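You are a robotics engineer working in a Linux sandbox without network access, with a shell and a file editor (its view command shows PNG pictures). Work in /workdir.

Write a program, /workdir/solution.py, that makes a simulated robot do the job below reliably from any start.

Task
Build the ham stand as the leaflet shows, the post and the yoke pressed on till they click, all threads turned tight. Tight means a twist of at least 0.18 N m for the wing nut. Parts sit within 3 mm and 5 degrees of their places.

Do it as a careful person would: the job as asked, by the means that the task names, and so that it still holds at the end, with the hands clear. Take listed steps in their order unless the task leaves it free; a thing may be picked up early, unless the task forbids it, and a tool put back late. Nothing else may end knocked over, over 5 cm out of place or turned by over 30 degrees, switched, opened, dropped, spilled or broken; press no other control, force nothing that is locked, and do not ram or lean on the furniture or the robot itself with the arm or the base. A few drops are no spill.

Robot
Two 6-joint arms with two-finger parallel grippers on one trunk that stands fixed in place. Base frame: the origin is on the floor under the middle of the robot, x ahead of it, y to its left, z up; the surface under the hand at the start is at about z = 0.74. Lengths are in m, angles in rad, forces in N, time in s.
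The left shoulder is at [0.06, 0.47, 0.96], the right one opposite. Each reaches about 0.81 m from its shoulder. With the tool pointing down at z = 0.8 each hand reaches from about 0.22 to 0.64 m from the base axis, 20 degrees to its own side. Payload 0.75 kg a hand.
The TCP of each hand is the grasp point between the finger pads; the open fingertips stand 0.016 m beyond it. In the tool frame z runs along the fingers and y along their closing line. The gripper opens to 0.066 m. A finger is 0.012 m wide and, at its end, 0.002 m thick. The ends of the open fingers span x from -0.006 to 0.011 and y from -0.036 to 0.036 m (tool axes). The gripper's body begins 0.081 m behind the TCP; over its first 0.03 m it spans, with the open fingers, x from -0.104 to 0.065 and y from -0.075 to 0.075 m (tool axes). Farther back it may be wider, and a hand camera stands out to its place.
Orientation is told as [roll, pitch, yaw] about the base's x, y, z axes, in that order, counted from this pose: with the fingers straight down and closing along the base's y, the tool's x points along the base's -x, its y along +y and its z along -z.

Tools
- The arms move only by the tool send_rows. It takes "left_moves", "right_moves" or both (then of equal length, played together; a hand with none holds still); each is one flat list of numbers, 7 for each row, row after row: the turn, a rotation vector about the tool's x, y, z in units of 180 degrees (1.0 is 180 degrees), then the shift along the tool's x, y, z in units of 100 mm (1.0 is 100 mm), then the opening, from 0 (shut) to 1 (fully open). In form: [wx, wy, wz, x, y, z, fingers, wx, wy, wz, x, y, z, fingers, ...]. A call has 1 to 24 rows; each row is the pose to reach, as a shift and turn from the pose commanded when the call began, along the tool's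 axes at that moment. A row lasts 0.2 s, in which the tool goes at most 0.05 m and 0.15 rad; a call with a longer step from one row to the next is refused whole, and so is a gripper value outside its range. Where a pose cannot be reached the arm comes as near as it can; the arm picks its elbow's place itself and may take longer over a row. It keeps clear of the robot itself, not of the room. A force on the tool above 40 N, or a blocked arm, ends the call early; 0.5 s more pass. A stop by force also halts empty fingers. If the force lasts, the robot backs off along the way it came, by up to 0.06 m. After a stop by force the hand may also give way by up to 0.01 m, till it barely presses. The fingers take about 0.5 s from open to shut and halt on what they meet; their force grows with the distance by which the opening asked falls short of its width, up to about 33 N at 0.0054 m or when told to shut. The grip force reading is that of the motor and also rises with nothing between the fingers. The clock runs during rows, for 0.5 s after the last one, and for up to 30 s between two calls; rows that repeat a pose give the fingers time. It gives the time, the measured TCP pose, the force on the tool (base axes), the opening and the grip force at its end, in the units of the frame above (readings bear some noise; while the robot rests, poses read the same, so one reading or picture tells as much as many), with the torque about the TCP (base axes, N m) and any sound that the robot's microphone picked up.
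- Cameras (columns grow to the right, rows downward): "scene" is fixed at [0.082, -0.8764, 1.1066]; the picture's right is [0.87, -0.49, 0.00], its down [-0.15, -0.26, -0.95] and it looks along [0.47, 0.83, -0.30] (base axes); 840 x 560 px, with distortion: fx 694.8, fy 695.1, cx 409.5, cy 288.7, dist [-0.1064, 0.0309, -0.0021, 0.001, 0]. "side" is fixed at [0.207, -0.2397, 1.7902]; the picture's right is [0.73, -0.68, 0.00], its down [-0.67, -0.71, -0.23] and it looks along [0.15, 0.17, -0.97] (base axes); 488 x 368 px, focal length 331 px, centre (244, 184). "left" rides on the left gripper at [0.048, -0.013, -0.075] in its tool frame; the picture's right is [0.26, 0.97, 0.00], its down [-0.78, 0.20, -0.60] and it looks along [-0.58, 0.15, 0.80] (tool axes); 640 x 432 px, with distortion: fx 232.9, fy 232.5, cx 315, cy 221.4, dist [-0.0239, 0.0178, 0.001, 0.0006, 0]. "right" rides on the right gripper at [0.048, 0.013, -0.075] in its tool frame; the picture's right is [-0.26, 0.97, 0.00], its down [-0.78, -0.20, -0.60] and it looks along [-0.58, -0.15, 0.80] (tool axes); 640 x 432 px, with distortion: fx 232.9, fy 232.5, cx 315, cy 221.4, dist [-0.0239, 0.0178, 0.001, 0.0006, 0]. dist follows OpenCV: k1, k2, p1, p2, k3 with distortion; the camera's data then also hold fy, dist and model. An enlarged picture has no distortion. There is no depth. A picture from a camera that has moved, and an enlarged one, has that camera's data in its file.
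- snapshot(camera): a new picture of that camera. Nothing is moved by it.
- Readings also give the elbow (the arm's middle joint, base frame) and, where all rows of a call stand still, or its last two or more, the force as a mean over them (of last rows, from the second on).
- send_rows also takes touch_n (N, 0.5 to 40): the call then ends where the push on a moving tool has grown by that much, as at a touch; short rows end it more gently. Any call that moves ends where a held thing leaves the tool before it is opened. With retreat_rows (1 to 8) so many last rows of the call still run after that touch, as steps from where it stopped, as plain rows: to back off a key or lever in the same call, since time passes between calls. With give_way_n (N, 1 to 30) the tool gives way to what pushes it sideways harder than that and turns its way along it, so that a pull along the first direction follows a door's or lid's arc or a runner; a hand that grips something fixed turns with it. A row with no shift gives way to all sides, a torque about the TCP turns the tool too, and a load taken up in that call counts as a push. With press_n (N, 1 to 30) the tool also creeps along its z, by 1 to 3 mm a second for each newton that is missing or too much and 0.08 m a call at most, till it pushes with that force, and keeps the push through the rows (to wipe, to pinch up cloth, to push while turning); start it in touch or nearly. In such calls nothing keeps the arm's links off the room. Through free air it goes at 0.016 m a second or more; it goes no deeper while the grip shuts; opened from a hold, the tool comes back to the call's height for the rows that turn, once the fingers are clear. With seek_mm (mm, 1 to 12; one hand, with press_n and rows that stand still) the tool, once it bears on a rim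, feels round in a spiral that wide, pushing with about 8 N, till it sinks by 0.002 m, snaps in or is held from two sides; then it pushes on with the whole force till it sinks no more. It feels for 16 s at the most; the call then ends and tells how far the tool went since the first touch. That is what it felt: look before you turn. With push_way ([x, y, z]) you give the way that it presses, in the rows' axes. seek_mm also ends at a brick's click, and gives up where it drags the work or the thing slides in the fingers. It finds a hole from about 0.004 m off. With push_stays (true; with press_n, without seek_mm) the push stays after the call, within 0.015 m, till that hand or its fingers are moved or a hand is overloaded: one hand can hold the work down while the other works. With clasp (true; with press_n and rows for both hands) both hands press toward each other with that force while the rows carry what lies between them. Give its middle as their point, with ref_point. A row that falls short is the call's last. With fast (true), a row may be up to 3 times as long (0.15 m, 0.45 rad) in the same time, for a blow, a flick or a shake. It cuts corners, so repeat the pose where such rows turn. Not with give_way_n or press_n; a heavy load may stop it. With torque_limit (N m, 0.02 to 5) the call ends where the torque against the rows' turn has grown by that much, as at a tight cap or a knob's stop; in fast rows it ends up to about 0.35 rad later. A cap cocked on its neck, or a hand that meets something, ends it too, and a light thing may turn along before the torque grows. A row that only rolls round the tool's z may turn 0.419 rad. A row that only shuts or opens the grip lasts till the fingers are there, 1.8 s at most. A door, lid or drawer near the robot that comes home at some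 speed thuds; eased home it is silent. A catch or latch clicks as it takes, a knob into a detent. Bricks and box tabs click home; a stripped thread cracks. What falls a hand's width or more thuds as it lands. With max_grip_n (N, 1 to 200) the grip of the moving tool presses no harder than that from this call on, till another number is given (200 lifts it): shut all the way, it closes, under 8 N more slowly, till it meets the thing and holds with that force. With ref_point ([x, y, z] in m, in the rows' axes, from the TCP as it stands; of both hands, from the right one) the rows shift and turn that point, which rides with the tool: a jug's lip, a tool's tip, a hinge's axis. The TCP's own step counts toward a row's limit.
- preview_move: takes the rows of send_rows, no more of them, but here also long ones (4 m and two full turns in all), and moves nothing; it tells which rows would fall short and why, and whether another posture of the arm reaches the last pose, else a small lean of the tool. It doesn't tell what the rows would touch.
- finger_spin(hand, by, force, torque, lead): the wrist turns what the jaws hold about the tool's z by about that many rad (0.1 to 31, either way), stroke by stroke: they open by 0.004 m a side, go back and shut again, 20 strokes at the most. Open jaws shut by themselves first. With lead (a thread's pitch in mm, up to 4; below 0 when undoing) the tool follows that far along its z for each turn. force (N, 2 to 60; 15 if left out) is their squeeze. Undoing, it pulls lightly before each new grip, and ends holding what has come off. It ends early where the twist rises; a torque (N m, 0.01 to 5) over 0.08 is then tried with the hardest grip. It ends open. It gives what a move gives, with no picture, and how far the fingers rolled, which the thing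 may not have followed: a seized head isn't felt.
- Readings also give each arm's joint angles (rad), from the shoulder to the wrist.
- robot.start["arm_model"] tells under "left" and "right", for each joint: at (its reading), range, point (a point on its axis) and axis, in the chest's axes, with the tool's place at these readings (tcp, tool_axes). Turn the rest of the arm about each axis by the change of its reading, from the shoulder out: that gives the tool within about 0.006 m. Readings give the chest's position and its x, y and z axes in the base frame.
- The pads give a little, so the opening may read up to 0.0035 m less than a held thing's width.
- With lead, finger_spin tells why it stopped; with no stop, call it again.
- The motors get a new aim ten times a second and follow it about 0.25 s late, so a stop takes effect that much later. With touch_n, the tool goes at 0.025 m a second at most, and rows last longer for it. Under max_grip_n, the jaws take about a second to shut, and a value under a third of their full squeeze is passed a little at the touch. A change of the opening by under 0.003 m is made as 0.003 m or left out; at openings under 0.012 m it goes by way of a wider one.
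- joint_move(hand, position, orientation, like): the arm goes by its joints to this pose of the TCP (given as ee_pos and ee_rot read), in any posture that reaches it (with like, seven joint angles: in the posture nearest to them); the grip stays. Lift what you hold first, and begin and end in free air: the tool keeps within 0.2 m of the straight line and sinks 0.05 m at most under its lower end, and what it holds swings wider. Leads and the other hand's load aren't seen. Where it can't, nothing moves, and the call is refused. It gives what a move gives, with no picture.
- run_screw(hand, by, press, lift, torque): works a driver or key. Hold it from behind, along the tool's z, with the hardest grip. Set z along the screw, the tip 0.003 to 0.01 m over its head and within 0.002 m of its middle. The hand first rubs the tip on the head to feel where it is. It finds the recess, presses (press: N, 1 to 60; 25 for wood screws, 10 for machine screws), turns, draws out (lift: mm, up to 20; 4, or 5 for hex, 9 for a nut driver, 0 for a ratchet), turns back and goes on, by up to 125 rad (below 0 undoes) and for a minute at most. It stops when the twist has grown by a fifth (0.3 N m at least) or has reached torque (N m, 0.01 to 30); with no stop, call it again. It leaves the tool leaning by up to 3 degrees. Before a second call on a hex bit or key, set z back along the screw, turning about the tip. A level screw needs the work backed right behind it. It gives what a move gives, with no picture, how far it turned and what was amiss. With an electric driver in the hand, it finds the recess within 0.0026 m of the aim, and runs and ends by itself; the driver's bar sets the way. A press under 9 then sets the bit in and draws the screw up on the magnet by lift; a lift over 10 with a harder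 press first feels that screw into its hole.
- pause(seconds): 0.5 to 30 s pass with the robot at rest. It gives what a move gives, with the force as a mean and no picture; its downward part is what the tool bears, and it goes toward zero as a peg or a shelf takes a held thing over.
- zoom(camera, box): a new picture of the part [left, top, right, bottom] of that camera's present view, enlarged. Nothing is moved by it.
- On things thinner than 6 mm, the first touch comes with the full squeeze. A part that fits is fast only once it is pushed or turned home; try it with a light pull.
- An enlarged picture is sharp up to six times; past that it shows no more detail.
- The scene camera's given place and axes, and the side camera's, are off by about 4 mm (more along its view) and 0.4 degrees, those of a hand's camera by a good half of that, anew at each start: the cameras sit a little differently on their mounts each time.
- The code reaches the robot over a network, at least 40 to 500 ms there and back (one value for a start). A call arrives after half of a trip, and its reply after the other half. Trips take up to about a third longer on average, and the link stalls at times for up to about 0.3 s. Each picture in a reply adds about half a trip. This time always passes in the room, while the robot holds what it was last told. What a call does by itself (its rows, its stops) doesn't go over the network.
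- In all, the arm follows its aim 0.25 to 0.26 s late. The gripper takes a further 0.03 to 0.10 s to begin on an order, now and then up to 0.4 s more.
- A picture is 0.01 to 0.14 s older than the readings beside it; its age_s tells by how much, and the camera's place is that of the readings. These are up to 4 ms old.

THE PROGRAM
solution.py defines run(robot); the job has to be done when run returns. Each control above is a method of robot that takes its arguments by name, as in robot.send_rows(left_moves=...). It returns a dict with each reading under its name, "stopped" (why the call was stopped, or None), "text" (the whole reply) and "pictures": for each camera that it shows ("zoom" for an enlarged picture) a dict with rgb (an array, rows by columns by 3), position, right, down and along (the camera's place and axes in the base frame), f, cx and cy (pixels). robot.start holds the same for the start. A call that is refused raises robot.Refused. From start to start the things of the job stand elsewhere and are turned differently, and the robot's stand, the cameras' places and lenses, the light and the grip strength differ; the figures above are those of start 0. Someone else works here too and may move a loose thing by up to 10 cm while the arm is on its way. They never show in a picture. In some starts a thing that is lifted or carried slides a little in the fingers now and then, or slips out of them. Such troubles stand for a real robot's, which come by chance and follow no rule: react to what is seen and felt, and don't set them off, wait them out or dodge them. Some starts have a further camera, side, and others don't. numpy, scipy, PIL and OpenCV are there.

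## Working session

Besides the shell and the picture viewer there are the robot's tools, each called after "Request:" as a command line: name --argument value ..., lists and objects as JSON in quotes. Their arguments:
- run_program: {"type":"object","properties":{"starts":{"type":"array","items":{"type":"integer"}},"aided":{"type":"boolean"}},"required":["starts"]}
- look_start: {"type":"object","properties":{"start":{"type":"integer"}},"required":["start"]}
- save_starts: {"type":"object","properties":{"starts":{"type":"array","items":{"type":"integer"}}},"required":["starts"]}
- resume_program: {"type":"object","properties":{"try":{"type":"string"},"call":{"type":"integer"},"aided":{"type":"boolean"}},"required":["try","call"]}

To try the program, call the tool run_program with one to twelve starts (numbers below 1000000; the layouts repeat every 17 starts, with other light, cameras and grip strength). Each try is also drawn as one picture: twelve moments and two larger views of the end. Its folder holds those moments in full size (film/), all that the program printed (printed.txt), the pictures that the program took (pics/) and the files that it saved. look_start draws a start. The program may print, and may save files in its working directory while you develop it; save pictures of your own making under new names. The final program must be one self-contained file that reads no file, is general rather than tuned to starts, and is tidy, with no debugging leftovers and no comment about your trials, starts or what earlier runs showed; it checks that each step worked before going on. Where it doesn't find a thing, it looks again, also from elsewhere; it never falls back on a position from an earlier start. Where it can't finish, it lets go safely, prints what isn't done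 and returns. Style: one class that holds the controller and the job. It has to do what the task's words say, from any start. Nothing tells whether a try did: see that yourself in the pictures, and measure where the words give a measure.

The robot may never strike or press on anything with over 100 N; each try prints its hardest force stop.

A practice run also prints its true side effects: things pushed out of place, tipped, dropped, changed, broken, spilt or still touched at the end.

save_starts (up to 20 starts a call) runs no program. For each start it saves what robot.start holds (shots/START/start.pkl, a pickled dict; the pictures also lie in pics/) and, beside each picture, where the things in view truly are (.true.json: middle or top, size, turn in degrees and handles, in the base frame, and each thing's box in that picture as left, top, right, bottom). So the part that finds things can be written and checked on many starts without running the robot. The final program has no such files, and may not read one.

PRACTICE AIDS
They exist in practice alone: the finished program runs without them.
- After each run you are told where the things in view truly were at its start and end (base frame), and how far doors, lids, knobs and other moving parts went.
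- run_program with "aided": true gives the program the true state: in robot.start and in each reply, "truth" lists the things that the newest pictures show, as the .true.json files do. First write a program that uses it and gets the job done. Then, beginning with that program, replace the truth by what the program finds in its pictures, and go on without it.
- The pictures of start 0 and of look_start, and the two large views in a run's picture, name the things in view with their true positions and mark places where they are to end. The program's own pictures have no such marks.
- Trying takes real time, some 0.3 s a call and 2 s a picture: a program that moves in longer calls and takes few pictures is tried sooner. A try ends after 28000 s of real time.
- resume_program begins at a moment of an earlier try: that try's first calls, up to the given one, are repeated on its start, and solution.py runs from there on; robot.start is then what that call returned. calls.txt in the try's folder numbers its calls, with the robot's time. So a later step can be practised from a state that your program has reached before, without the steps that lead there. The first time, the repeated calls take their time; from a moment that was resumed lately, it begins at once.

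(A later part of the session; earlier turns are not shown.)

```bash
cd /workdir; cat src/c_state.py src/d_motion.py
```

```text
# ---------------------------------------------------------------- the controller

SEEN, PROVEN, SURE = 0.42, 0.55, 0.7
FINEST = 0.33 * MM
APPROACH, LIFT = 0.055, 0.03
PATIENCE = 5
WANDER = np.array([1.5, 1.5, 2, 3, 3, 3]) * 1e-3
ON_SUPPORT = spread((1, 1, 0.001), (0.001, 0.001, 1.5))
IN_HAND = spread((1, 0.2, 1), (0.6, 2, 0.6))
ANY_WAY = spread(1, 2)
COARSE, FINE = spread((1.5, 1.5, 1), 2), spread((0.5, 0.5, 1), 0.8)

# Poses of the left hand, mirrored for the right: place, turn towards the middle, lean ahead and lean aside.
AT_REST = (0.3, 0.42, 1.03, 0, 0, 0)
VIEWS = [(0.27, 0.36, 1.04, 0, 0.2, 0), (0.27, 0.1, 1.04, 0.2, 0.2, 0), (0.45, 0.1, 1.03, 0.2, 0.25, 0),
         (0.48, 0.38, 1.03, 0, 0.25, 0)]
MORE_VIEWS = [(0.27, 0.23, 1.06, 0, 0.3, 0), (0.38, 0.22, 1.06, 0, 0.2, 0), (0.28, 0.0, 1.04, 0.4, 0.3, 0),
              (0.5, 0.24, 1.05, 0, 0.35, 0), (0.36, 0.5, 1.05, 0, 0.2, 0), (0.52, 0.46, 1.02, 1.3, 0.3, 0)]


class HamStand:
    """The robot's picture of the scene, its moves and the job."""

    def __init__(self, robot):
        self.robot, self.reply, self.clicked = robot, robot.start, False
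        self.nodes, self.P, self.cameras = [], np.zeros((0, 0)), {}
        self.arms = [self.add_arm(name) for name in SIDES]
        for name in ('side', 'scene'):
            if name in robot.start['pictures']:
                self.add_camera(name, None, spread((3, 3, 6), 0.35))
        self.things = [self.add_thing(kind) for kind in [*SHAPES, 'nut']]
        self.board = self.things[0]
        self.assembly = self.board.model
        self.unknown = np.ones(VOXELS.shape[:3], bool)

    # ------------------------------------------------------------ a tree of frames under one Kalman filter

    def add_node(self, name, parent, T, deviations, **more):
        first = len(self.P)
        self.P = np.pad(self.P, (0, len(deviations)))
        self.P[first:, first:] = np.diag(np.square(deviations))
        node = Bag(name=name, parent=parent, T=T, at=slice(first, len(self.P)), basis=np.eye(6), errors=None, **more)
        self.nodes.append(node)
        return node

    def add_arm(self, name):
        """An arm's errors are, for each joint, an offset, a sag under torque and a part that wanders with posture."""
        shoulder = shift(np.add(self.robot.start['chest position'], (0.06, 0.47 * SIDES[name], 0)))
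        base = self.add_node(name + ' shoulder', None, shoulder, spread(2, 0.3))
        deviations = np.r_[np.radians([1.2, 1.2, 1.2, 3.5, 1.2, 3.5]), np.radians([0, 0.15, 0.3, 0.4, 0.4, 0]), WANDER]
        arm = self.add_node(name, base, np.eye(4), deviations, shoulder=shoulder, held=None, leg=None, command=None,
                            opening=1.0, gap=self.robot.start[name + '_finger_gap'])
        arm.errors, arm.q = np.zeros(18), self.joints_in(self.robot.start, arm)
        arm.tool = self.add_node(name + ' tool', arm, np.eye(4), spread(1.5, 0.5))
        self.refresh(arm)
        arm.camera = self.add_camera(name, arm, spread(2.2, 0.25))
        return arm

    def add_camera(self, name, arm, deviations):
        lens = view_of(self.robot.start['pictures'][name])
        T = inv(arm.shoulder @ tool_of(arm.q)) @ lens.T if arm else lens.T
        self.cameras[name] = self.add_node(name, arm.tool if arm else None, T, deviations, lens=lens, arm=arm)
        return self.cameras[name]

    def add_thing(self, kind):
        return self.add_node(kind, None, np.eye(4), ANY_WAY, model=edge_model(*SHAPES[kind]), found=False, seat=None,
                             fast=False, sought=False, slack=ON_SUPPORT, doubts=np.zeros((2, 1000)))

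    @staticmethod
    def joints_in(reply, arm):
        mirror = -SIDES[arm.name]
        return np.delete(reply[arm.name + '_joint angles'], 2) * [mirror, 1, 1, mirror, 1, mirror]

    @staticmethod
    def load_of(arm):
        return PARTS[arm.held.name].mass if arm.held else 0.0

    def refresh(self, arm):
        torque = mechanics(arm.q, self.load_of(arm))[1]
        weights = np.c_[np.eye(6), np.diag(torque), np.eye(6)]
        arm.slip = weights @ arm.errors
        arm.T = tool_of(arm.q + arm.slip)
        arm.basis = np.kron(np.eye(2), arm.T[:3, :3].T) @ mechanics(arm.q + arm.slip)[0] @ weights

    def sense(self, arm, q):
        """Takes in new joint readings; the wandering errors are the less certain the farther the joints went."""
        moved = abs(q - arm.q)
        kept, wander = np.exp(-moved.sum() / 1.5), np.arange(arm.at.stop - 6, arm.at.stop)
        arm.errors[12:] *= kept
        self.P[wander] *= kept
        self.P[:, wander] *= kept
        self.P[wander, wander] += (1 - kept ** 2) * WANDER ** 2 + 0.2 * np.minimum(moved, 0.0015) ** 2
        arm.q = q
        self.refresh(arm)

    def note(self, reply):
        self.reply = reply
        self.clicked |= any(sound in str(reply.get('heard')) for sound in ('snap', 'click'))
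        for arm in self.arms:
            arm.gap = reply[arm.name + '_finger_gap']
            self.sense(arm, self.joints_in(reply, arm))
        return reply

    def pose(self, node):
        return self.pose(node.parent) @ node.T if node.parent else node.T

    def sensitivity(self, node, viewer, point):
        """How a point of a node moves, as another node sees it, with the filter's state."""
        A = np.zeros((6, len(self.P)))
        for link, sign in ((node, 1), (viewer, -1)):
            while link:
                A[:, link.at] += sign * carry_over(self.pose(link), point) @ link.basis
                link = link.parent
        return A

    def update(self, A, fit):
        """Takes in a fit; as the filter is linear, no single one may shrink the uncertainty more than tenfold."""
        PA = self.P @ A.T
        gain = PA @ inv(np.eye(6) + 1.01 * fit.information @ A @ PA)
        change = gain @ fit.pull
        self.P -= gain @ fit.information @ PA.T
        self.P = (self.P + self.P.T) / 2
        for node in self.nodes:
            if node.errors is None:
                node.T = node.T @ nudge(np.eye(4), change[node.at])
            else:
                node.errors += change[node.at]
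                self.refresh(node)

    def loosen(self, thing, deviations):
        """Grants that a thing may have moved about its middle; the deviations are in the axes of what bears it."""
        A = inv(carry_over(thing.T, apply(thing.T, thing.model.centre))) * deviations
        self.P[thing.at, thing.at] += A @ A.T

    def put(self, thing, parent, T, slack, amount):
        """Notes that a thing now is at T, on the table, on another thing or in a hand, and which ways it can move."""
        thing.parent, thing.T = parent, inv(self.pose(parent)) @ T if parent else T
        thing.found, thing.slack = True, slack
        self.P[thing.at], self.P[:, thing.at] = 0, 0
        self.loosen(thing, amount * slack + spread(0.1, 0.1))

    # ------------------------------------------------------------ looking

    def take(self, camera, points=None):
        """A whole picture, or an enlarged one around some points."""
        if points is None:
            picture = self.robot.snapshot(camera=camera.name)['pictures'][camera.name]
        else:
            lens = camera.lens
            lens.T = self.pose(camera)
            pixels, depth = project(lens, points)
            pixels, least = pixels.clip(0, lens.size), max(1 / 6, lens.f * FINEST / max(np.median(depth), 0.05))
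            size = lens.size * min(1, max(least, *(np.ptp(pixels, axis=0) * 1.15 + 24) / lens.size))
            corner = np.clip((pixels.min(0) + pixels.max(0) - size) / 2, 0, lens.size - size)
            part = [int(v) for v in (*corner, *(corner + size))]
            picture = self.robot.zoom(camera=camera.name, box=part)['pictures']['zoom']
        view = view_of(picture)
        view.camera, view.T = camera, self.pose(camera)
        return view

    def corners(self, *things):
        return np.concatenate([apply(self.pose(thing), thing.model.corners) for thing in things])

    def screens(self, view, but=None):
        """What may stand in the way of a view, each as body, pose and margin."""
        screens = [(thing.model, self.pose(thing), (0.8 if self.holder(thing) else -0.3) * MM) for thing in self.things
                   if thing.found and thing is not but and not (thing.fast and but is self.board)]
        for arm in self.arms:
            T, own = self.pose(arm.tool), view.camera is arm.camera
            screens.append((body_of(finger_solids(arm.gap)), T, (0.8 if own else 4) * MM))
            if not own:
                forearm = self.pose(arm.parent) @ joint_frames(arm.q + arm.slip)[2]
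                screens += [(PALM_BODY, T, 8 * MM), (FOREARM_BODY, forearm, 10 * MM)]
        return screens

    def measure(self, view, thing):
        """Fits a thing where it is expected, or else near by. Gives the score, or None if it is out of sight.

        The board is fitted together with all that is mounted on it, and never to the edges of a held part.
        """
        T, screens = self.pose(thing), self.screens(view, thing)
        model = self.assembly if thing is self.board else thing.model
        held = view.camera.arm and view.camera.arm.held
        view.covered = None
        if held and held is not thing:
            view.covered = cv2.dilate(silhouette(view, held.model, self.pose(held)), np.ones((5, 5)))
        A = self.sensitivity(thing, view.camera, T[:3, 3])
        covariance = A @ self.P @ A.T + np.diag(spread(0.05, 0.05) ** 2)
        fit = fit_edges(view, model, T, covariance, screens)
        if fit and fit.score < SURE:
            axes = (T @ inv(thing.T))[:3, :3]
            moves = carry_over(frame(apply(T, thing.model.centre), axes), T[:3, 3]) * 5 * thing.slack
            moved = fit_edges(view, model, T, covariance + moves @ moves.T, screens)
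            if moved and moved.score > max(SEEN + 0.05, fit.score + 0.08) and moved.count > 0.7 * fit.count:
                self.loosen(thing, 5 * thing.slack)
                fit = moved
        if fit and fit.score > SEEN:
            self.update(A, fit)
            view.T = self.pose(view.camera)
        return fit and fit.score

    def measure_fingers(self, arm):
        """Finds how the camera sits on the hand from the outline of the open fingers."""
        blades = edge_model(finger_solids(arm.gap)[::3])
        blades.crease[:] = False
        for _ in range(2):
            view = self.take(arm.camera, apply(self.pose(arm.tool), box((-8, 25), (-45, 45), (-20, 20)) * MM))
            T = self.pose(arm.tool)
            A = self.sensitivity(arm.tool, arm.camera, T[:3, 3])
            fit = fit_edges(view, blades, T, A @ self.P @ A.T, [])
            if fit and fit.score > SEEN:
                self.update(A, fit)

    def blobs_like(self, view, thing):
        """Unexplained patches of a thing's colour and size, each with the best resting poses for its outline."""
        view.colours = view.colours or colours_of(view)
        known, hands = np.ones(view.size[::-1], bool), np.zeros(view.size[::-1], bool)
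        for body, T, margin in self.screens(view, thing):
            if body is not self.board.model:
                covered = cv2.dilate(silhouette(view, body, T), np.ones((5, 5))) > 0
                known, hands = known & ~covered, hands | covered & (margin > 0)
        part, board = PARTS[thing.name], np.zeros_like(known)
        if self.board.found and thing is not self.board:
            board = cv2.dilate(silhouette(view, self.board.model, self.pose(self.board)), np.ones((3, 3))) > 0
        mask = known & np.where(board, view.colours[part.colour] & (part.colour != 'wood'),
                                view.colours['plain' if part.colour == 'plain' else 'wood'])
        count, labels, stats, centres = cv2.connectedComponentsWithStats(
            cv2.morphologyEx(np.uint8(mask), cv2.MORPH_OPEN, np.ones((3, 3))))
        blobs, clear = [], np.pad((view.colours['table'] | board) & known | ~known & ~hands, 6)
        for k in range(1, count):
            blob = labels == k
            level = BOARD_TOP if board[blob].mean() > 0.7 else TABLE
            place = point_at(view, centres[k], level + 0.012)
            share = stats[k, cv2.CC_STAT_AREA] * (project(view, place)[1] / view.f / MM) ** 2 / part.area
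            if 0.2 < place[0] < 0.8 and abs(place[1]) < 0.62 and 0.2 < share < 3:
                away = cv2.distanceTransform(np.pad(np.uint8(~blob), 6, constant_values=1), cv2.DIST_L2, 3)
                if clear[(away > 2) & (away < 6)].mean() > (0.4 if thing is self.board else 0.7):
                    rests = [(raised(T, level), period) for T, period in part.rests + part.stands]
                    blobs.append(outline_matches(view, thing.model, rests, place, blob, known))
        return sorted((matches for matches in blobs if matches[0][0] > 0.6), key=lambda matches: -matches[0][0])

    def search(self, view, thing):
        """Seeks a missing thing in a whole picture and checks the likely places in enlarged ones."""
        for matches in self.blobs_like(view, thing)[:3]:
            guesses = []
            for rating, T in matches:
                if rating > matches[0][0] - 0.2 and all(norm(offset(T, other)[3:]) > 0.3 for other in guesses):
                    guesses.append(T)
            near = self.take(view.camera, apply(guesses[0], thing.model.corners))
            fits = [(self.try_guess(near, thing, T), T) for T in guesses[:8]]
            fit, T = max(fits, key=lambda pair: pair[0].score if pair[0] else 0)
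            if fit and fit.score > PROVEN:
                on_board = apply(T, thing.model.corners)[:, 2].min() > TABLE + 0.012
                thing.seat = None
                self.put(thing, self.board if on_board else None, T, ON_SUPPORT, 20)
                self.update(self.sensitivity(thing, view.camera, T[:3, 3]), fit)
                view.T = near.T = self.pose(view.camera)
                self.measure(near, thing)
                return True
        return bool(thing.seat) and self.find_on_seat(view.camera, thing)

    def find_on_seat(self, camera, thing):
        """Seeks a part where it was put on; on a pin or a stud it may have turned by any angle."""
        T, play = self.pose(thing), thing.seat.play
        view = self.take(camera, self.corners(thing))
        fits = [self.try_guess(view, thing, T @ R) for R in ALL_ROUND[:12 if play[5] > np.radians(1) else 1]]
        fit = max(fits, key=lambda fit: fit.score if fit else 0)
        if not fit or fit.score < PROVEN:
            return False
        self.put(thing, self.board, T @ turn(Z, heading(fit.T) - heading(T)), play, 3)
        thing.found = (self.measure(view, thing) or 0) > SEEN
        return thing.found

    def try_guess(self, view, thing, T):
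        """Fits a thing from a resting pose whose outline roughly agrees with the picture."""
        screens = self.screens(view, thing)
        points = edge_points(view, thing.model, T, screens, 5)
        if len(points.J) < 10:
            return None
        A = self.sensitivity(None, view.camera, T[:3, 3])
        J = points.J[:, :6] * (points.depth / view.f / (0.05 * thing.model.radius + 2.5 * MM))[:, None]
        prior = inv(A @ self.P @ A.T + np.diag((20 * ON_SUPPORT + spread(0.3, 0.2)) ** 2)) + J.T @ J / len(J)
        return fit_edges(view, thing.model, T, inv(prior), screens)

    def review(self, camera):
        """Takes a whole picture: checks the known things, seeks the missing ones and notes where the table is free."""
        view = self.take(camera)
        scores = [(thing, self.measure(view, thing)) for thing in self.things if thing.found and not thing.fast]
        for thing in self.things:
            if not thing.found and (self.board.found or thing is self.board):
                self.search(view, thing)
        view.T = self.pose(camera)
        free = np.uint8((view.colours or colours_of(view))['table'])
        for thing in self.things:
            if thing.found and camera.arm:
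                free |= cv2.dilate(silhouette(view, thing.model, self.pose(thing)), np.ones((5, 5)))
        pixels, depth = project(view, VOXELS)
        inside = in_picture(view, pixels, depth)
        self.unknown[inside] &= free[tuple(np.rint(pixels[inside]).astype(int).T[::-1])] == 0
        return scores

    # ------------------------------------------------------------ moving

    def joints_at(self, arm, T):
        """The joint readings at which the tool truly is at T."""
        return joints_for(inv(self.pose(arm.parent)) @ T @ inv(arm.tool.T)) - arm.slip

    def lead(self, arm, q, way=0):
        """How far the command must lie ahead of joints that are to move a given way (-1, 0 or 1) to q."""
        torque = mechanics(q, self.load_of(arm))[1]
        return way * (STICTION + STICTION_UNDER_LOAD * abs(torque)) - SAG * torque

    def anchor(self, arm):
        """Makes the commanded pose known by commanding, in free air, the pose that the arm is in."""
        command = arm.q + self.lead(arm, arm.q)
        T = arm.shoulder @ tool_of(command)
        angles = Rotation.from_matrix((T @ DOWN)[:3, :3]).as_euler('xyz')
        self.note(self.robot.joint_move(hand=arm.name, position=T[:3, 3].tolist(), orientation=angles.tolist(),
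                                        like=list(self.reply[arm.name + '_joint angles'])))
        arm.command = command

    def send(self, tracks, **options):
        """Plays joint commands, given for each arm as rows of six angles and an opening.

        Gives why it stopped early, if it did; the commanded pose is then only roughly known until it is anchored.
        """
        dense = [[np.r_[arm.command, arm.opening]] for arm, _ in tracks]
        for goals in zip(*(rows for _, rows in tracks)):
            count = 1
            for rows, goal in zip(dense, goals):
                T = tool_of(np.linspace(rows[-1], goal, 7)[:, :6])
                steps = inv(T[:-1]) @ T[1:]
                turns = Rotation.from_matrix(steps[:, :3, :3]).magnitude()
                pace = 6 * max(norm(steps[:, :3, 3], axis=1).max() / 0.042, turns.max() / 0.125)
                count = max(count, int(pace / (3 if np.array_equal(rows[-1][:5], goal[:5]) else 1)) + 1)
            for rows, goal in zip(dense, goals):
                rows.extend(np.linspace(rows[-1], goal, count + 1)[1:])
        for first in range(1, len(dense[0]), 24):
            moves = {}
            for (arm, _), rows in zip(tracks, dense):
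                rows = np.array(rows[first:first + 24])
                steps = inv(tool_of(arm.command)) @ tool_of(rows[:, :6])
                turns = Rotation.from_matrix(steps[:, :3, :3]).as_rotvec() / np.pi
                moves[arm.name + '_moves'] = np.c_[turns, 10 * steps[:, :3, 3], rows[:, 6].clip(0, 1)].ravel().tolist()
                arm.command, arm.opening = rows[-1, :6], rows[-1, 6]
            if self.note(self.robot.send_rows(**moves, **options))['stopped']:
                for arm, _ in tracks:
                    arm.command = arm.q + self.lead(arm, arm.q)
                return self.reply['stopped']
        return None

    def follow(self, *paths, opening=None):
        """Leads arms through joint readings, ahead of sag and friction, and then relaxes them so they don't creep."""
        tracks = []
        for arm, path in paths:
            commands, q, way = [], arm.q, 0
            for goal in path:
                way = np.where(abs(goal - q) > 0.0004, np.sign(goal - q), way)
                commands += [] if commands else [q + self.lead(arm, q, way)]
                commands.append(goal + self.lead(arm, goal, way))
                q = goal
            commands += [commands[-1]] * 3 + [q + self.lead(arm, q)]
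            tracks.append((arm, np.c_[commands, np.full(len(commands), arm.opening if opening is None else opening)]))
        stopped = self.send(tracks)
        if stopped:
            raise RuntimeError(f'a move was stopped: {stopped}')

    def travel(self, arm, T, gap=None):
        """A move through free air that keeps clear of all things."""
        self.follow((arm, self.way_to(arm, T, max(arm.gap, gap or 0))), opening=gap and gap / FULL_OPENING)

    def line(self, arm, T, step=0.015):
        here = self.pose(arm.tool)
        path = self.joints_at(arm, between(here, T, int(norm(offset(here, T)[:3]) / step) + 1))
        if np.isnan(path).any():
            raise RuntimeError(f'the {arm.name} arm falls short')
        return path

    def glide(self, arm, T, step=0.015):
        self.follow((arm, self.line(arm, T, step)))

    def trim(self, arm, T, point, tolerances):
        """A short, exact move of a point, if it is worth it. As each joint that moves adds scatter, big ones may stay."""
        here, J = self.pose(arm.tool), mechanics(arm.q + arm.slip)[0]
        weigh = carry_over(shift(here[:3, 3]), point) / tolerances[:, None]
        J, error = weigh @ J, weigh @ offset(here, T)
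        best, least = None, error @ error - 2
        for chosen in itertools.product((0, 1), repeat=3):
            A = J * (*chosen, 1, 1, 1)
            step = np.linalg.solve(A.T @ A + np.eye(6) / 0.1 ** 2, A.T @ error)
            cost = norm(error - A @ step) ** 2 + norm(A * SCATTER) ** 2 / 2
            if cost < least:
                best, least = step, cost
        if best is not None:
            count = int(norm(offset(here, T)[:3]) / 0.003) + 1
            self.follow((arm, np.linspace(arm.q, arm.q + best, count + 1)[1:]))
        return best is not None

    def push(self, arm, T, force, point, step=0.004):
        """Moves straight to a pose and bears down there at a point, by commanding past it as far as the joints yield."""
        path = self.line(arm, T, step)
        J = carry_over(shift(T[:3, 3]), point) @ mechanics(path[-1])[0]
        give = np.linspace(0, force, int(force / 5) + 2)[1:, None] * (J[:3].T @ -UP) / STIFFNESS
        way = np.sign(np.round((path[-1] - arm.q) / 0.002)).astype(int)
        rows = [q + self.lead(arm, q, way) for q in path]
        rows += list(rows[-1] + give[[*range(len(give)), -1, -1]])
        if self.send([(arm, np.c_[rows, np.full(len(rows), arm.opening)])]):
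            raise RuntimeError('a push was stopped')

    def press(self, arm, force, point):
        """Bears down at a point from where the arm has come to rest."""
        J = carry_over(shift(self.pose(arm.tool)[:3, 3]), point) @ mechanics(arm.q)[0]
        command = arm.q + self.lead(arm, arm.q) - force * (J[:3].T @ UP) / STIFFNESS
        if self.send([(arm, [np.r_[command, arm.opening]] * 3)]):
            raise RuntimeError('a push was stopped')

    def roll(self, arm, angle, gap, **options):
        """Sets the fingers and then turns the last joint alone to an angle."""
        opening = gap / FULL_OPENING
        return self.send([(arm, [np.r_[arm.command, opening], np.r_[arm.command[:5], angle, opening]])], **options)

    def relax(self, arm):
        self.send([(arm, [np.r_[arm.q + self.lead(arm, arm.q), arm.opening]] * 2)])

    def set_fingers(self, arm, gap):
        self.send([(arm, [np.r_[arm.command, gap / FULL_OPENING]] * 2)])
```

```bash
cd /workdir; cat src/e_plan.py src/g_job.py
```

```text
    # ------------------------------------------------------------ planning

    def room(self, *but, solids=None):
        """Height maps of what the hands must keep off ('hard') and had better keep off ('soft').

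        Other things are only known as what no picture showed to be table, so just their lower part is taken as certain.
        """
        levels = np.cumprod(self.unknown, 2).sum(2).repeat(2, 0).repeat(2, 1)
        nearest = ndimage.minimum_filter1d((levels == 0).argmax(0) + 1000 * (levels > 0).all(0), 121)
        brink = np.arange(MAP_SIZE[0])[:, None] < nearest
        others = np.where(brink, TABLE, np.r_[TABLE, LEVELS[1:], 1.05][levels]).astype(np.float32)
        if solids is None:
            solids = [V for thing in self.things if thing.found and thing not in but and not self.holder(thing)
                      for V in solids_at(thing.model, self.pose(thing))]
        heights = heights_of(*solids)
        return Bag(hard=grown(np.maximum(heights, others.clip(max=TABLE + 0.04)), 3 * MM),
                   soft=grown(np.maximum(heights, others), 10 * MM), heights=heights, taken=np.uint8(levels > 0))

    def holder(self, thing):
        return next((arm for arm in self.arms if arm.held is thing), None)

    def crowding(self, arm, T, gaps, room, margin=0.0, carried=None):
        """For poses of the tool: nought if the arm is well clear, one if it is close to something, else infinite."""
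        forearm = self.pose(arm.parent) @ joint_frames(np.nan_to_num(self.joints_at(arm, T) + arm.slip))[2]
        points = [apply(T, hand_points(np.broadcast_to(gaps, len(T)))) - HAND_MARGIN[:, None] * UP,
                  apply(forearm, FOREARM_SKIN) - 0.015 * UP]
        at_trunk = points[0][..., 0].min(1) < 0.14
        points = np.concatenate(points + ([] if carried is None else [apply(T, carried)]), 1)
        cells, height = cells_of(points), points[..., 2] - margin
        return np.where((height < room.hard[cells]).any(1) | at_trunk, np.inf, (height < room.soft[cells]).any(1))

    def effort(self, arm, T, lift):
        """How awkward it is to reach tool poses, to back away from them and to lift from them."""
        ways = (T, backed(T, APPROACH), raised(T, lift))
        q = [self.joints_at(arm, way) for way in ways]
        twisted = np.max([abs(other - q[0]).max(-1) for other in q[1:]], 0) > 1
        return sum(strain(joints) for joints in q) / 2 + 0.5 * tilt(T) ** 2 + np.where(twisted, np.inf, 0)

    def closeness(self, arm, T, gaps, room):
        """The crowding at grasps and on the way to them."""
        cost = self.crowding(arm, T, gaps, room)
        for back in (0.02, APPROACH):
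            free = np.flatnonzero(cost < np.inf)
            if len(free):
                cost[free] = np.maximum(cost[free], self.crowding(arm, backed(T[free], back), gaps[free], room))
        return cost

    def stops_for(self, thing, room, rests, keep_off=0):
        """Poses in which a part can be put down on free table or on the board."""
        board, poses = self.pose(self.board), []
        holes = heights_of(apply(board, box((70, 155), (-25, 25), (0,)) * MM)) > TABLE + MM
        on_board = (room.heights > BOARD_TOP - 0.003) & (room.heights < BOARD_TOP + 0.003)
        free_board = grown(np.uint8(~on_board | holes), 8 * MM) == 0
        free_table = grown(np.uint8((room.heights > TABLE + MM) | room.taken), 12 * MM) == 0
        places = np.array(list(itertools.product(np.arange(0.28, 0.7, 0.02), np.arange(-0.5, 0.5, 0.02), [0])))
        off_table, off_board = np.broadcast_to(keep_off, (2, *MAP_SIZE))
        for rest, period in rests:
            for yaw in np.radians(np.arange(0, period, 15)):
                T = turn(Z, yaw + heading(board)) @ rest
                T[:2, 3] -= apply(T, thing.model.centre)[:2]
                cells = cells_of(apply(T, PARTS[thing.name].skin[::3]) + places[:, None])
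                for free, level in ((free_table & (off_table == 0), TABLE), (free_board & (off_board == 0), board[2, 3])):
                    poses += list(shift(places[free[cells].all(1)] + level * UP) @ T)
        return np.reshape(poses, (-1, 4, 4))[np.random.default_rng(0).permutation(len(poses))[:1200]]

    def route(self, thing, goals, goal_costs, seat=None, but=()):
        """The first leg of the best way to bring a part to one of some poses, with up to two stops. None if there is none."""
        part, room = PARTS[thing.name], self.room(thing, *but)
        grasps, start = part.grasps, self.pose(thing)
        stops = self.stops_for(thing, room, part.rests + part.stands) if seat else goals[:0]
        poses = np.concatenate([start[None], goals, stops])
        at_goal = (np.arange(len(poses)) > 0) & (np.arange(len(poses)) <= len(goals))
        holds = part.symmetries[:, None] @ grasps.T
        n, s, g = self.holds_above_ground(thing, poses, holds, at_goal & bool(seat))
        extra = grasps.cost / 2 + np.where(at_goal[:, None] & bool(seat), grasps.seating, 0)
        lift = LIFT + (seat.depth * at_goal[n] if seat else 0 * n)
        cost = np.full((len(poses), len(holds), 2, len(grasps.T)), np.inf, np.float32)
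        for a, arm in enumerate(self.arms):
            cost[n, s, a, g] = self.effort(arm, poses[n] @ holds[s, g], lift[:, None]) + extra[n, g] + thing.doubts[a, g] / 2
        checked, holder = np.zeros(len(poses), bool), self.holder(thing)
        if holder:
            cost[0], checked[0] = np.inf, True
            cost[(0, holder.leg.symmetry, *holder.leg.index)] = 0
        best = cost.min(1)
        stay = 1.5 + norm(poses[:, :2, 3] - start[:2, 3], axis=1) + 4 * (abs(poses[:, 2, 3] - start[2, 3]) > 0.1)
        stay[at_goal] = goal_costs
        while True:
            ahead, layers = np.where(at_goal, stay, np.inf), []
            for _ in range(3):
                onward = (best + ahead[:, None, None]).min(0)
                layers.append((ahead, onward))
                ahead = np.where(at_goal, stay, (best + onward).min((1, 2)) + stay)
            if ahead[0] == np.inf:
                return None
            legs, here = [], 0
            for ahead, onward in layers[::-1]:
                if not at_goal[here]:
                    a, g = np.unravel_index((best[here] + onward).argmin(), onward.shape)
                    here = (best[:, a, g] + ahead).argmin()
                    legs.append((a, g, here))
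            fresh = [n for n in (0, *(leg[2] for leg in legs)) if not checked[n]]
            if not fresh:
                break
            for n, (a, arm) in itertools.product(fresh, enumerate(self.arms)):
                s, g = np.nonzero(cost[n, :, a] < np.inf)
                if len(s):
                    cost[n, s, a, g] += self.closeness(arm, poses[n] @ holds[s, g], grasps.opening[g], room)
            best[fresh], checked[fresh] = cost[fresh].min(1), True
        a, g, there = legs[0]
        first, second = (cost[n, :, a, g].argmin() for n in (0, there))
        return Bag(arm=self.arms[a], index=(a, g), symmetry=first, hold=holds[first, g], width=grasps.width[g],
                   opening=grasps.opening[g], goal=poses[there] @ holds[second, g] @ inv(holds[first, g]),
                   last=at_goal[there], legs=len(legs))

    @staticmethod
    def holds_above_ground(thing, poses, holds, seated):
        """The indices of pose, symmetry and grasp at which the hand points down and clears what the part rests on."""
        rows, kinds = np.unique(poses[:, 2, :3].round(3) + 0.0, axis=0, return_inverse=True)
        points = hand_points(PARTS[thing.name].grasps.opening)
        down, clear = [], []
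        for up in rows:
            ups = up @ holds[..., :3, :3]
            lowest = ((ups[:, :, None] * points).sum(-1) - HAND_MARGIN).min(-1) + holds[..., :3, 3] @ up
            down.append(ups[..., 2] < -0.15)
            clear.append(lowest > (thing.model.corners @ up).min())
        return np.nonzero(np.array(down)[kinds] & (np.array(clear)[kinds] | seated[:, None, None]))

    def fastening_hold(self, thing, opening):
        """The best arm and hold for pressing a part home or for turning it."""
        holds, room = thing.seat.holds, self.room(thing)
        T = self.pose(thing) @ holds
        costs = [self.effort(arm, T, LIFT) + self.closeness(arm, T, np.full(len(T), opening), room) + 4 * tilt(T) ** 2
                 + 0.3 * abs(np.nan_to_num(self.joints_at(arm, T)[:, 5]) + STROKE) for arm in self.arms]
        a, g = np.unravel_index(np.argmin(costs), np.shape(costs))
        if costs[a][g] == np.inf:
            raise RuntimeError(f'the {thing.name} is out of reach')
        return Bag(arm=self.arms[a], hold=holds[g], opening=opening)

    def way_to(self, arm, T, gap):
        """Joint readings that lead from where the arm is to a pose, as low as is safe."""
        room, here = self.room(), self.pose(arm.tool)
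        carried = apply(arm.held.T, PARTS[arm.held.name].skin) if arm.held else None
        ends, ways = [], []
        for end in (here, T):
            inward = (self.pose(arm.parent) - end)[:3, 3] * [1, 1, 0]
            steps = [h * UP + pull * inward for h in (0, 0.03, 0.07, 0.12, 0.18, 0.26) for pull in (0, 0.15, 0.35)
                     if h or not pull]
            lines = self.joints_at(arm, shift(np.array(steps)[:, None] * np.linspace(0, 1, 5)[:, None]) @ end)
            ends.append([line for line in lines if strain(line[-1]) < np.inf and abs(np.diff(line, axis=0)).max() < 0.5
                         and (np.ptp(line, axis=0).max() == 0 or self.passage(arm, line[2:], gap, room, 0, carried) < np.inf)])
        for up, down in itertools.product(*ends):
            path = np.r_[up[1:], down[::-1]]
            ways.append((norm(np.diff(tool_of(np.r_[up[:1], path])[:, :3, 3], axis=0), axis=1).sum(), path, up, down))
        best, best_cost = None, np.inf
        for length, path, up, down in sorted(ways, key=lambda way: way[0]):
            if length < best_cost:
                across = np.linspace(up[-1], down[-1], int(abs(up[-1] - down[-1]).max() / 0.05) + 3)
                margin = 0.02 * np.sin(np.linspace(0, np.pi, len(across)))[:, None] ** 0.5 * min(1, len(across) / 8)
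                cost = length + 0.4 * self.passage(arm, across, gap, room, margin, carried)
                if cost < best_cost:
                    best, best_cost = path, cost
        if best is None:
            raise RuntimeError(f'the {arm.name} arm finds no free way')
        return best[np.r_[abs(np.diff(best, axis=0)).max(1) > 1e-6, True]]

    def passage(self, arm, path, gap, room, margin, carried):
        T = self.pose(arm.parent) @ tool_of(path + arm.slip) @ arm.tool.T
        return self.crowding(arm, T, gap, room, margin, carried).max()

    def seat_effort(self, boards):
        """How awkward all the steps would be with the board at some poses."""
        board, total = self.pose(self.board), 0
        solids = solids_at(self.board.model, board)
        moves = (boards @ inv(board))[:, None]
        for seat in SEATS:
            part, grasps = PARTS[seat.kind], PARTS[seat.kind].grasps
            T = board @ seat.T @ part.symmetries[::1 + len(part.symmetries) // 20, None] @ grasps.T
            g = np.broadcast_to(np.arange(len(grasps.T)), T.shape[:2])
            T, g = T[grasps.seating[g] < np.inf], g[grasps.seating[g] < np.inf]
            heights = heights_of(*solids)
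            points = apply(T, hand_points(grasps.opening[g])) - HAND_MARGIN[:, None] * UP
            hard, soft = ((points[..., 2] < grown(heights, m)[cells_of(points)]).any(1) for m in (3 * MM, 10 * MM))
            cost = (grasps.cost[g] + grasps.seating[g] + soft)[~hard]
            efforts = [(self.effort(arm, moves @ T[~hard], LIFT + seat.depth) + cost).min(1) for arm in self.arms]
            total = total + np.min(efforts, 0)
            solids += solids_at(next(thing for thing in self.things if thing.name == seat.kind).model, board @ seat.T)
        return total

    def handles_for(self, path, room=None):
        """Arms and holds for sliding the board along a path, with their effort."""
        choices = []
        left_first = apply(path[0], PIN * MM)[1] > apply(path[0], MORTISE * MM)[1]
        for arm, handle in zip(self.arms if left_first else self.arms[::-1], HANDLES):
            T = path[[0, len(path) // 2, -1], None] @ handle.T
            pull = (T[-1] - T[0])[:, :3, 3]
            across = (pull * T[0, :, :3, X]).sum(1) ** 2 / ((pull ** 2).sum(1) + 1e-4)
            cost = self.effort(arm, T, 0.01).max(0) + handle.cost + across * (handle is HANDLES[0])
            free = np.flatnonzero(cost < np.inf)
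            if room and len(free):
                cost[free] += self.closeness(arm, T[0, free], handle.opening[free], room)
            g = cost.argmin()
            choices.append(Bag(arm=arm, hold=handle.T[g], opening=handle.opening[g], width=handle.width[g], cost=cost[g]))
        return choices

    def sweep(self, goal, room):
        """The board's path to a pose, the area it covers, the parts in its way and whether anything else is."""
        board = self.pose(self.board)
        path = np.r_[board[None], between(board, goal, 8)]
        prints = [apply(T, self.board.model.solids[0]) for T in path]
        now, area = (np.uint8(heights_of(*solids) > TABLE + MM) for solids in (prints[:1], prints))
        blocked = (grown(area, 8 * MM) & room.taken & (grown(now, 10 * MM) == 0)).sum() > 12
        area = grown(area, 14 * MM)
        in_way = [thing for thing in self.things[1:] if thing.found and thing.parent is None
                  and area[cells_of(apply(self.pose(thing), PARTS[thing.name].skin))].any()]
        return Bag(path=path, area=area, in_way=in_way, blocked=blocked)

    def work_place(self):
        """The sweep that brings all steps within easy reach, or None if the board had best stay."""
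        board, room = self.pose(self.board), self.room()
        goals = []
        for x, y, yaw in itertools.product(np.arange(0.32, 0.55, 0.02), np.arange(-0.28, 0.29, 0.02), range(-24, 25, 8)):
            T = turn(Z, np.radians(yaw)) @ board
            goals.append(shift(np.r_[[x, y] - apply(T, MORTISE * MM)[:2], 0]) @ T)
        goals = np.array([T for T in goals if norm((T - board)[:3, 3]) < 0.32])
        costs = (2 * self.seat_effort(goals) + 6 * norm((goals - board)[:, :3, 3], axis=1)
                 + 2 * norm((goals - board)[:, :2, 0], axis=1) ** 2)
        best, least = None, 2 * self.seat_effort(board[None])[0] - 4
        for goal, cost in sorted(zip(goals, costs), key=lambda pair: pair[1]):
            if cost >= least:
                break
            sweep = self.sweep(goal, room)
            cost += 1.2 * len(sweep.in_way)
            if cost < least and not sweep.blocked:
                whole, rest = (sum(handle.cost for handle in self.handles_for(sweep.path[k:])) / 2 for k in (0, 4))
                if cost + min(whole, rest + 2) < least:
                    best, least = sweep, cost + min(whole, rest + 2)
        return best

    # ------------------------------------------------------------ the job

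    def survey(self):
        """Looks the table over with both hands."""
        for arm in self.arms:
            self.anchor(arm)
        self.follow(*((arm, [self.joints_at(arm, self.station(arm, *AT_REST))]) for arm in self.arms))
        self.search(self.take(self.cameras['scene']), self.board)
        for arm in self.arms:
            for view in VIEWS:
                self.follow((arm, [self.joints_at(arm, self.station(arm, *view))]))
                if view is VIEWS[0]:
                    self.measure_fingers(arm)
                self.review(arm.camera)
            self.retire(arm)
        self.review(self.cameras['scene'])

    def viewpoints(self, place):
        """Leads the free hands to one viewpoint after another, beginning with those that look at a place."""
        views = [(arm, self.station(arm, *view)) for arm in self.arms if not arm.held for view in VIEWS + MORE_VIEWS]
        for arm, T in sorted(views, key=lambda view: norm(apply(view[1], (-0.03, 0, 0.28))[:2] - place[:2])):
            if self.crowding(arm, T[None], FULL_OPENING, self.room(), 0.01)[0] < np.inf:
                self.retire(*(other for other in self.arms if other is not arm and not other.held))
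                self.travel(arm, T, FULL_OPENING)
                yield arm.camera

    def find(self, thing):
        """Looks for a lost thing from where the nearer hand is, and then from elsewhere."""
        place, thing.sought = self.pose(thing)[:3, 3], True
        nearer = min(self.arms, key=lambda arm: norm(self.pose(arm.tool)[:3, 3] - place))
        first = self.cameras['scene'] if thing is self.board or nearer.held else nearer.camera
        for camera in itertools.chain([first], self.viewpoints(place), [self.cameras['scene']]):
            self.review(camera)
            if thing.found:
                return
        raise RuntimeError(f'the {thing.name} is nowhere to be seen')

    def park(self, thing, area=np.zeros(MAP_SIZE, np.uint8)):
        """Moves a part off an area of the table, and off the places on the board where hands have to work."""
        board, room = self.pose(self.board), self.room(thing)
        ends = [apply(board, box(span, (-90, 90), (0,)) * MM) for span in ((-135, -55), (150, 200))]
        goals = self.stops_for(thing, room, PARTS[thing.name].rests, [grown(area, 0.01), heights_of(*ends) > TABLE + MM])
        costs = 3 * norm((goals - self.pose(thing))[:, :2, 3], axis=1) + (goals[:, 2, 3] > BOARD_TOP - 0.002)
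        leg = self.route(thing, goals, costs)
        if not leg:
            raise RuntimeError(f'the {thing.name} cannot be moved out of the way')
        self.pick(thing, leg)
        self.set_down(thing, leg)

    def bring_board_near(self):
        """Takes one step towards having the board within easy reach. Tells whether any was needed."""
        sweep = stage = self.work_place()
        if not sweep:
            return False
        pin, wall = (handle.cost < np.inf for handle in self.handles_for(sweep.path))
        if not (pin and wall):
            stage = self.sweep(sweep.path[0] @ shift((0.06 if pin else -0.06, 0, 0)), self.room())
        for thing in [arm.held for arm in self.arms if arm.held and arm.held not in stage.in_way] + stage.in_way:
            self.park(thing, sweep.area | stage.area)
        self.slide(stage.path)
        return True

    def mount(self, seat):
        """Takes one leg of a part's way to its seat."""
        loose = [thing for thing in self.things if thing.name == seat.kind and not thing.seat]
        thing = max(loose, key=lambda thing: bool(self.holder(thing)))
        leg = self.route(thing, (self.pose(self.board) @ seat.T)[None], 0, seat)
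        if not leg:
            raise RuntimeError(f'there is no way to bring the {thing.name} to its place')
        self.pick(thing, leg)
        if leg.last:
            self.insert(thing, seat, leg)
        else:
            self.set_down(thing, leg)

    def inspect(self):
        """Looks whether the parts that merely sit in their places still do, and takes the hands away."""
        for thing in self.things:
            if thing.name in ('cradle', 'brace'):
                camera = next(self.viewpoints(self.pose(thing)[:3, 3]), self.cameras['scene'])
                self.check_seat(thing, camera)
        self.retire(*self.arms)

    def recover(self):
        """Gets the hands back into free air after a mishap."""
        for arm in self.arms:
            self.anchor(arm)
            if arm.held and arm.gap < arm.leg.width - 5 * MM:
                self.put(arm.held, None, self.pose(arm.held), ON_SUPPORT, 1)
                arm.held.found, arm.held = False, None
            if arm.held:
                arm.held.doubts[arm.leg.index] += 2
                self.glide(arm, raised(self.pose(arm.tool), LIFT))
            elif arm.leg:
                self.let_go(arm)
                self.back_off(arm)

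    def open_seats(self):
        return [seat for seat in SEATS if not any(thing.seat is seat and thing.fast for thing in self.things)]

    def step(self):
        """Does the next thing that is to be done. Tells whether the job is finished."""
        missing = [thing for thing in self.things if not thing.found]
        loose = [thing for thing in self.things if thing.seat and not thing.fast]
        if missing:
            self.find(missing[0])
        elif loose and loose[0].seat.fastening:
            (self.press_home if loose[0].seat.fastening == 'click' else self.tighten)(loose[0])
        elif loose:
            self.check_seat(loose[0], next(self.viewpoints(self.pose(loose[0])[:3, 3]), self.cameras['scene']))
        elif not self.open_seats():
            self.inspect()
            return True
        elif len(self.open_seats()) < len(SEATS) or not self.bring_board_near():
            self.mount(self.open_seats()[0])
        return False

    def give_up(self):
        """Puts down what is held and takes the hands away, as far as that still works."""
        steps = [self.recover, *(lambda arm=arm: arm.held and self.park(arm.held) for arm in self.arms),
                 lambda: self.retire(*self.arms)]
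        for step in steps:
            try:
                step()
            except (RuntimeError, self.robot.Refused) as trouble:
                print('While stopping:', trouble)
        print('Not done:', ', '.join(seat.kind for seat in self.open_seats()) or 'the last check')

    def work(self):
        """Goes on step by step; each part may meet with a few mishaps."""
        self.survey()
        mishaps, shaken = [], False
        for _ in range(120):
            try:
                if shaken:
                    self.recover()
                shaken = False
                if self.step():
                    print('The ham stand is built.')
                    return
            except (RuntimeError, self.robot.Refused) as trouble:
                print('Mishap:', trouble)
                mishaps.append(len(self.open_seats()))
                shaken = True
                if mishaps.count(mishaps[-1]) > PATIENCE:
                    break
        self.give_up()


def run(robot):
    HamStand(robot).work()
```

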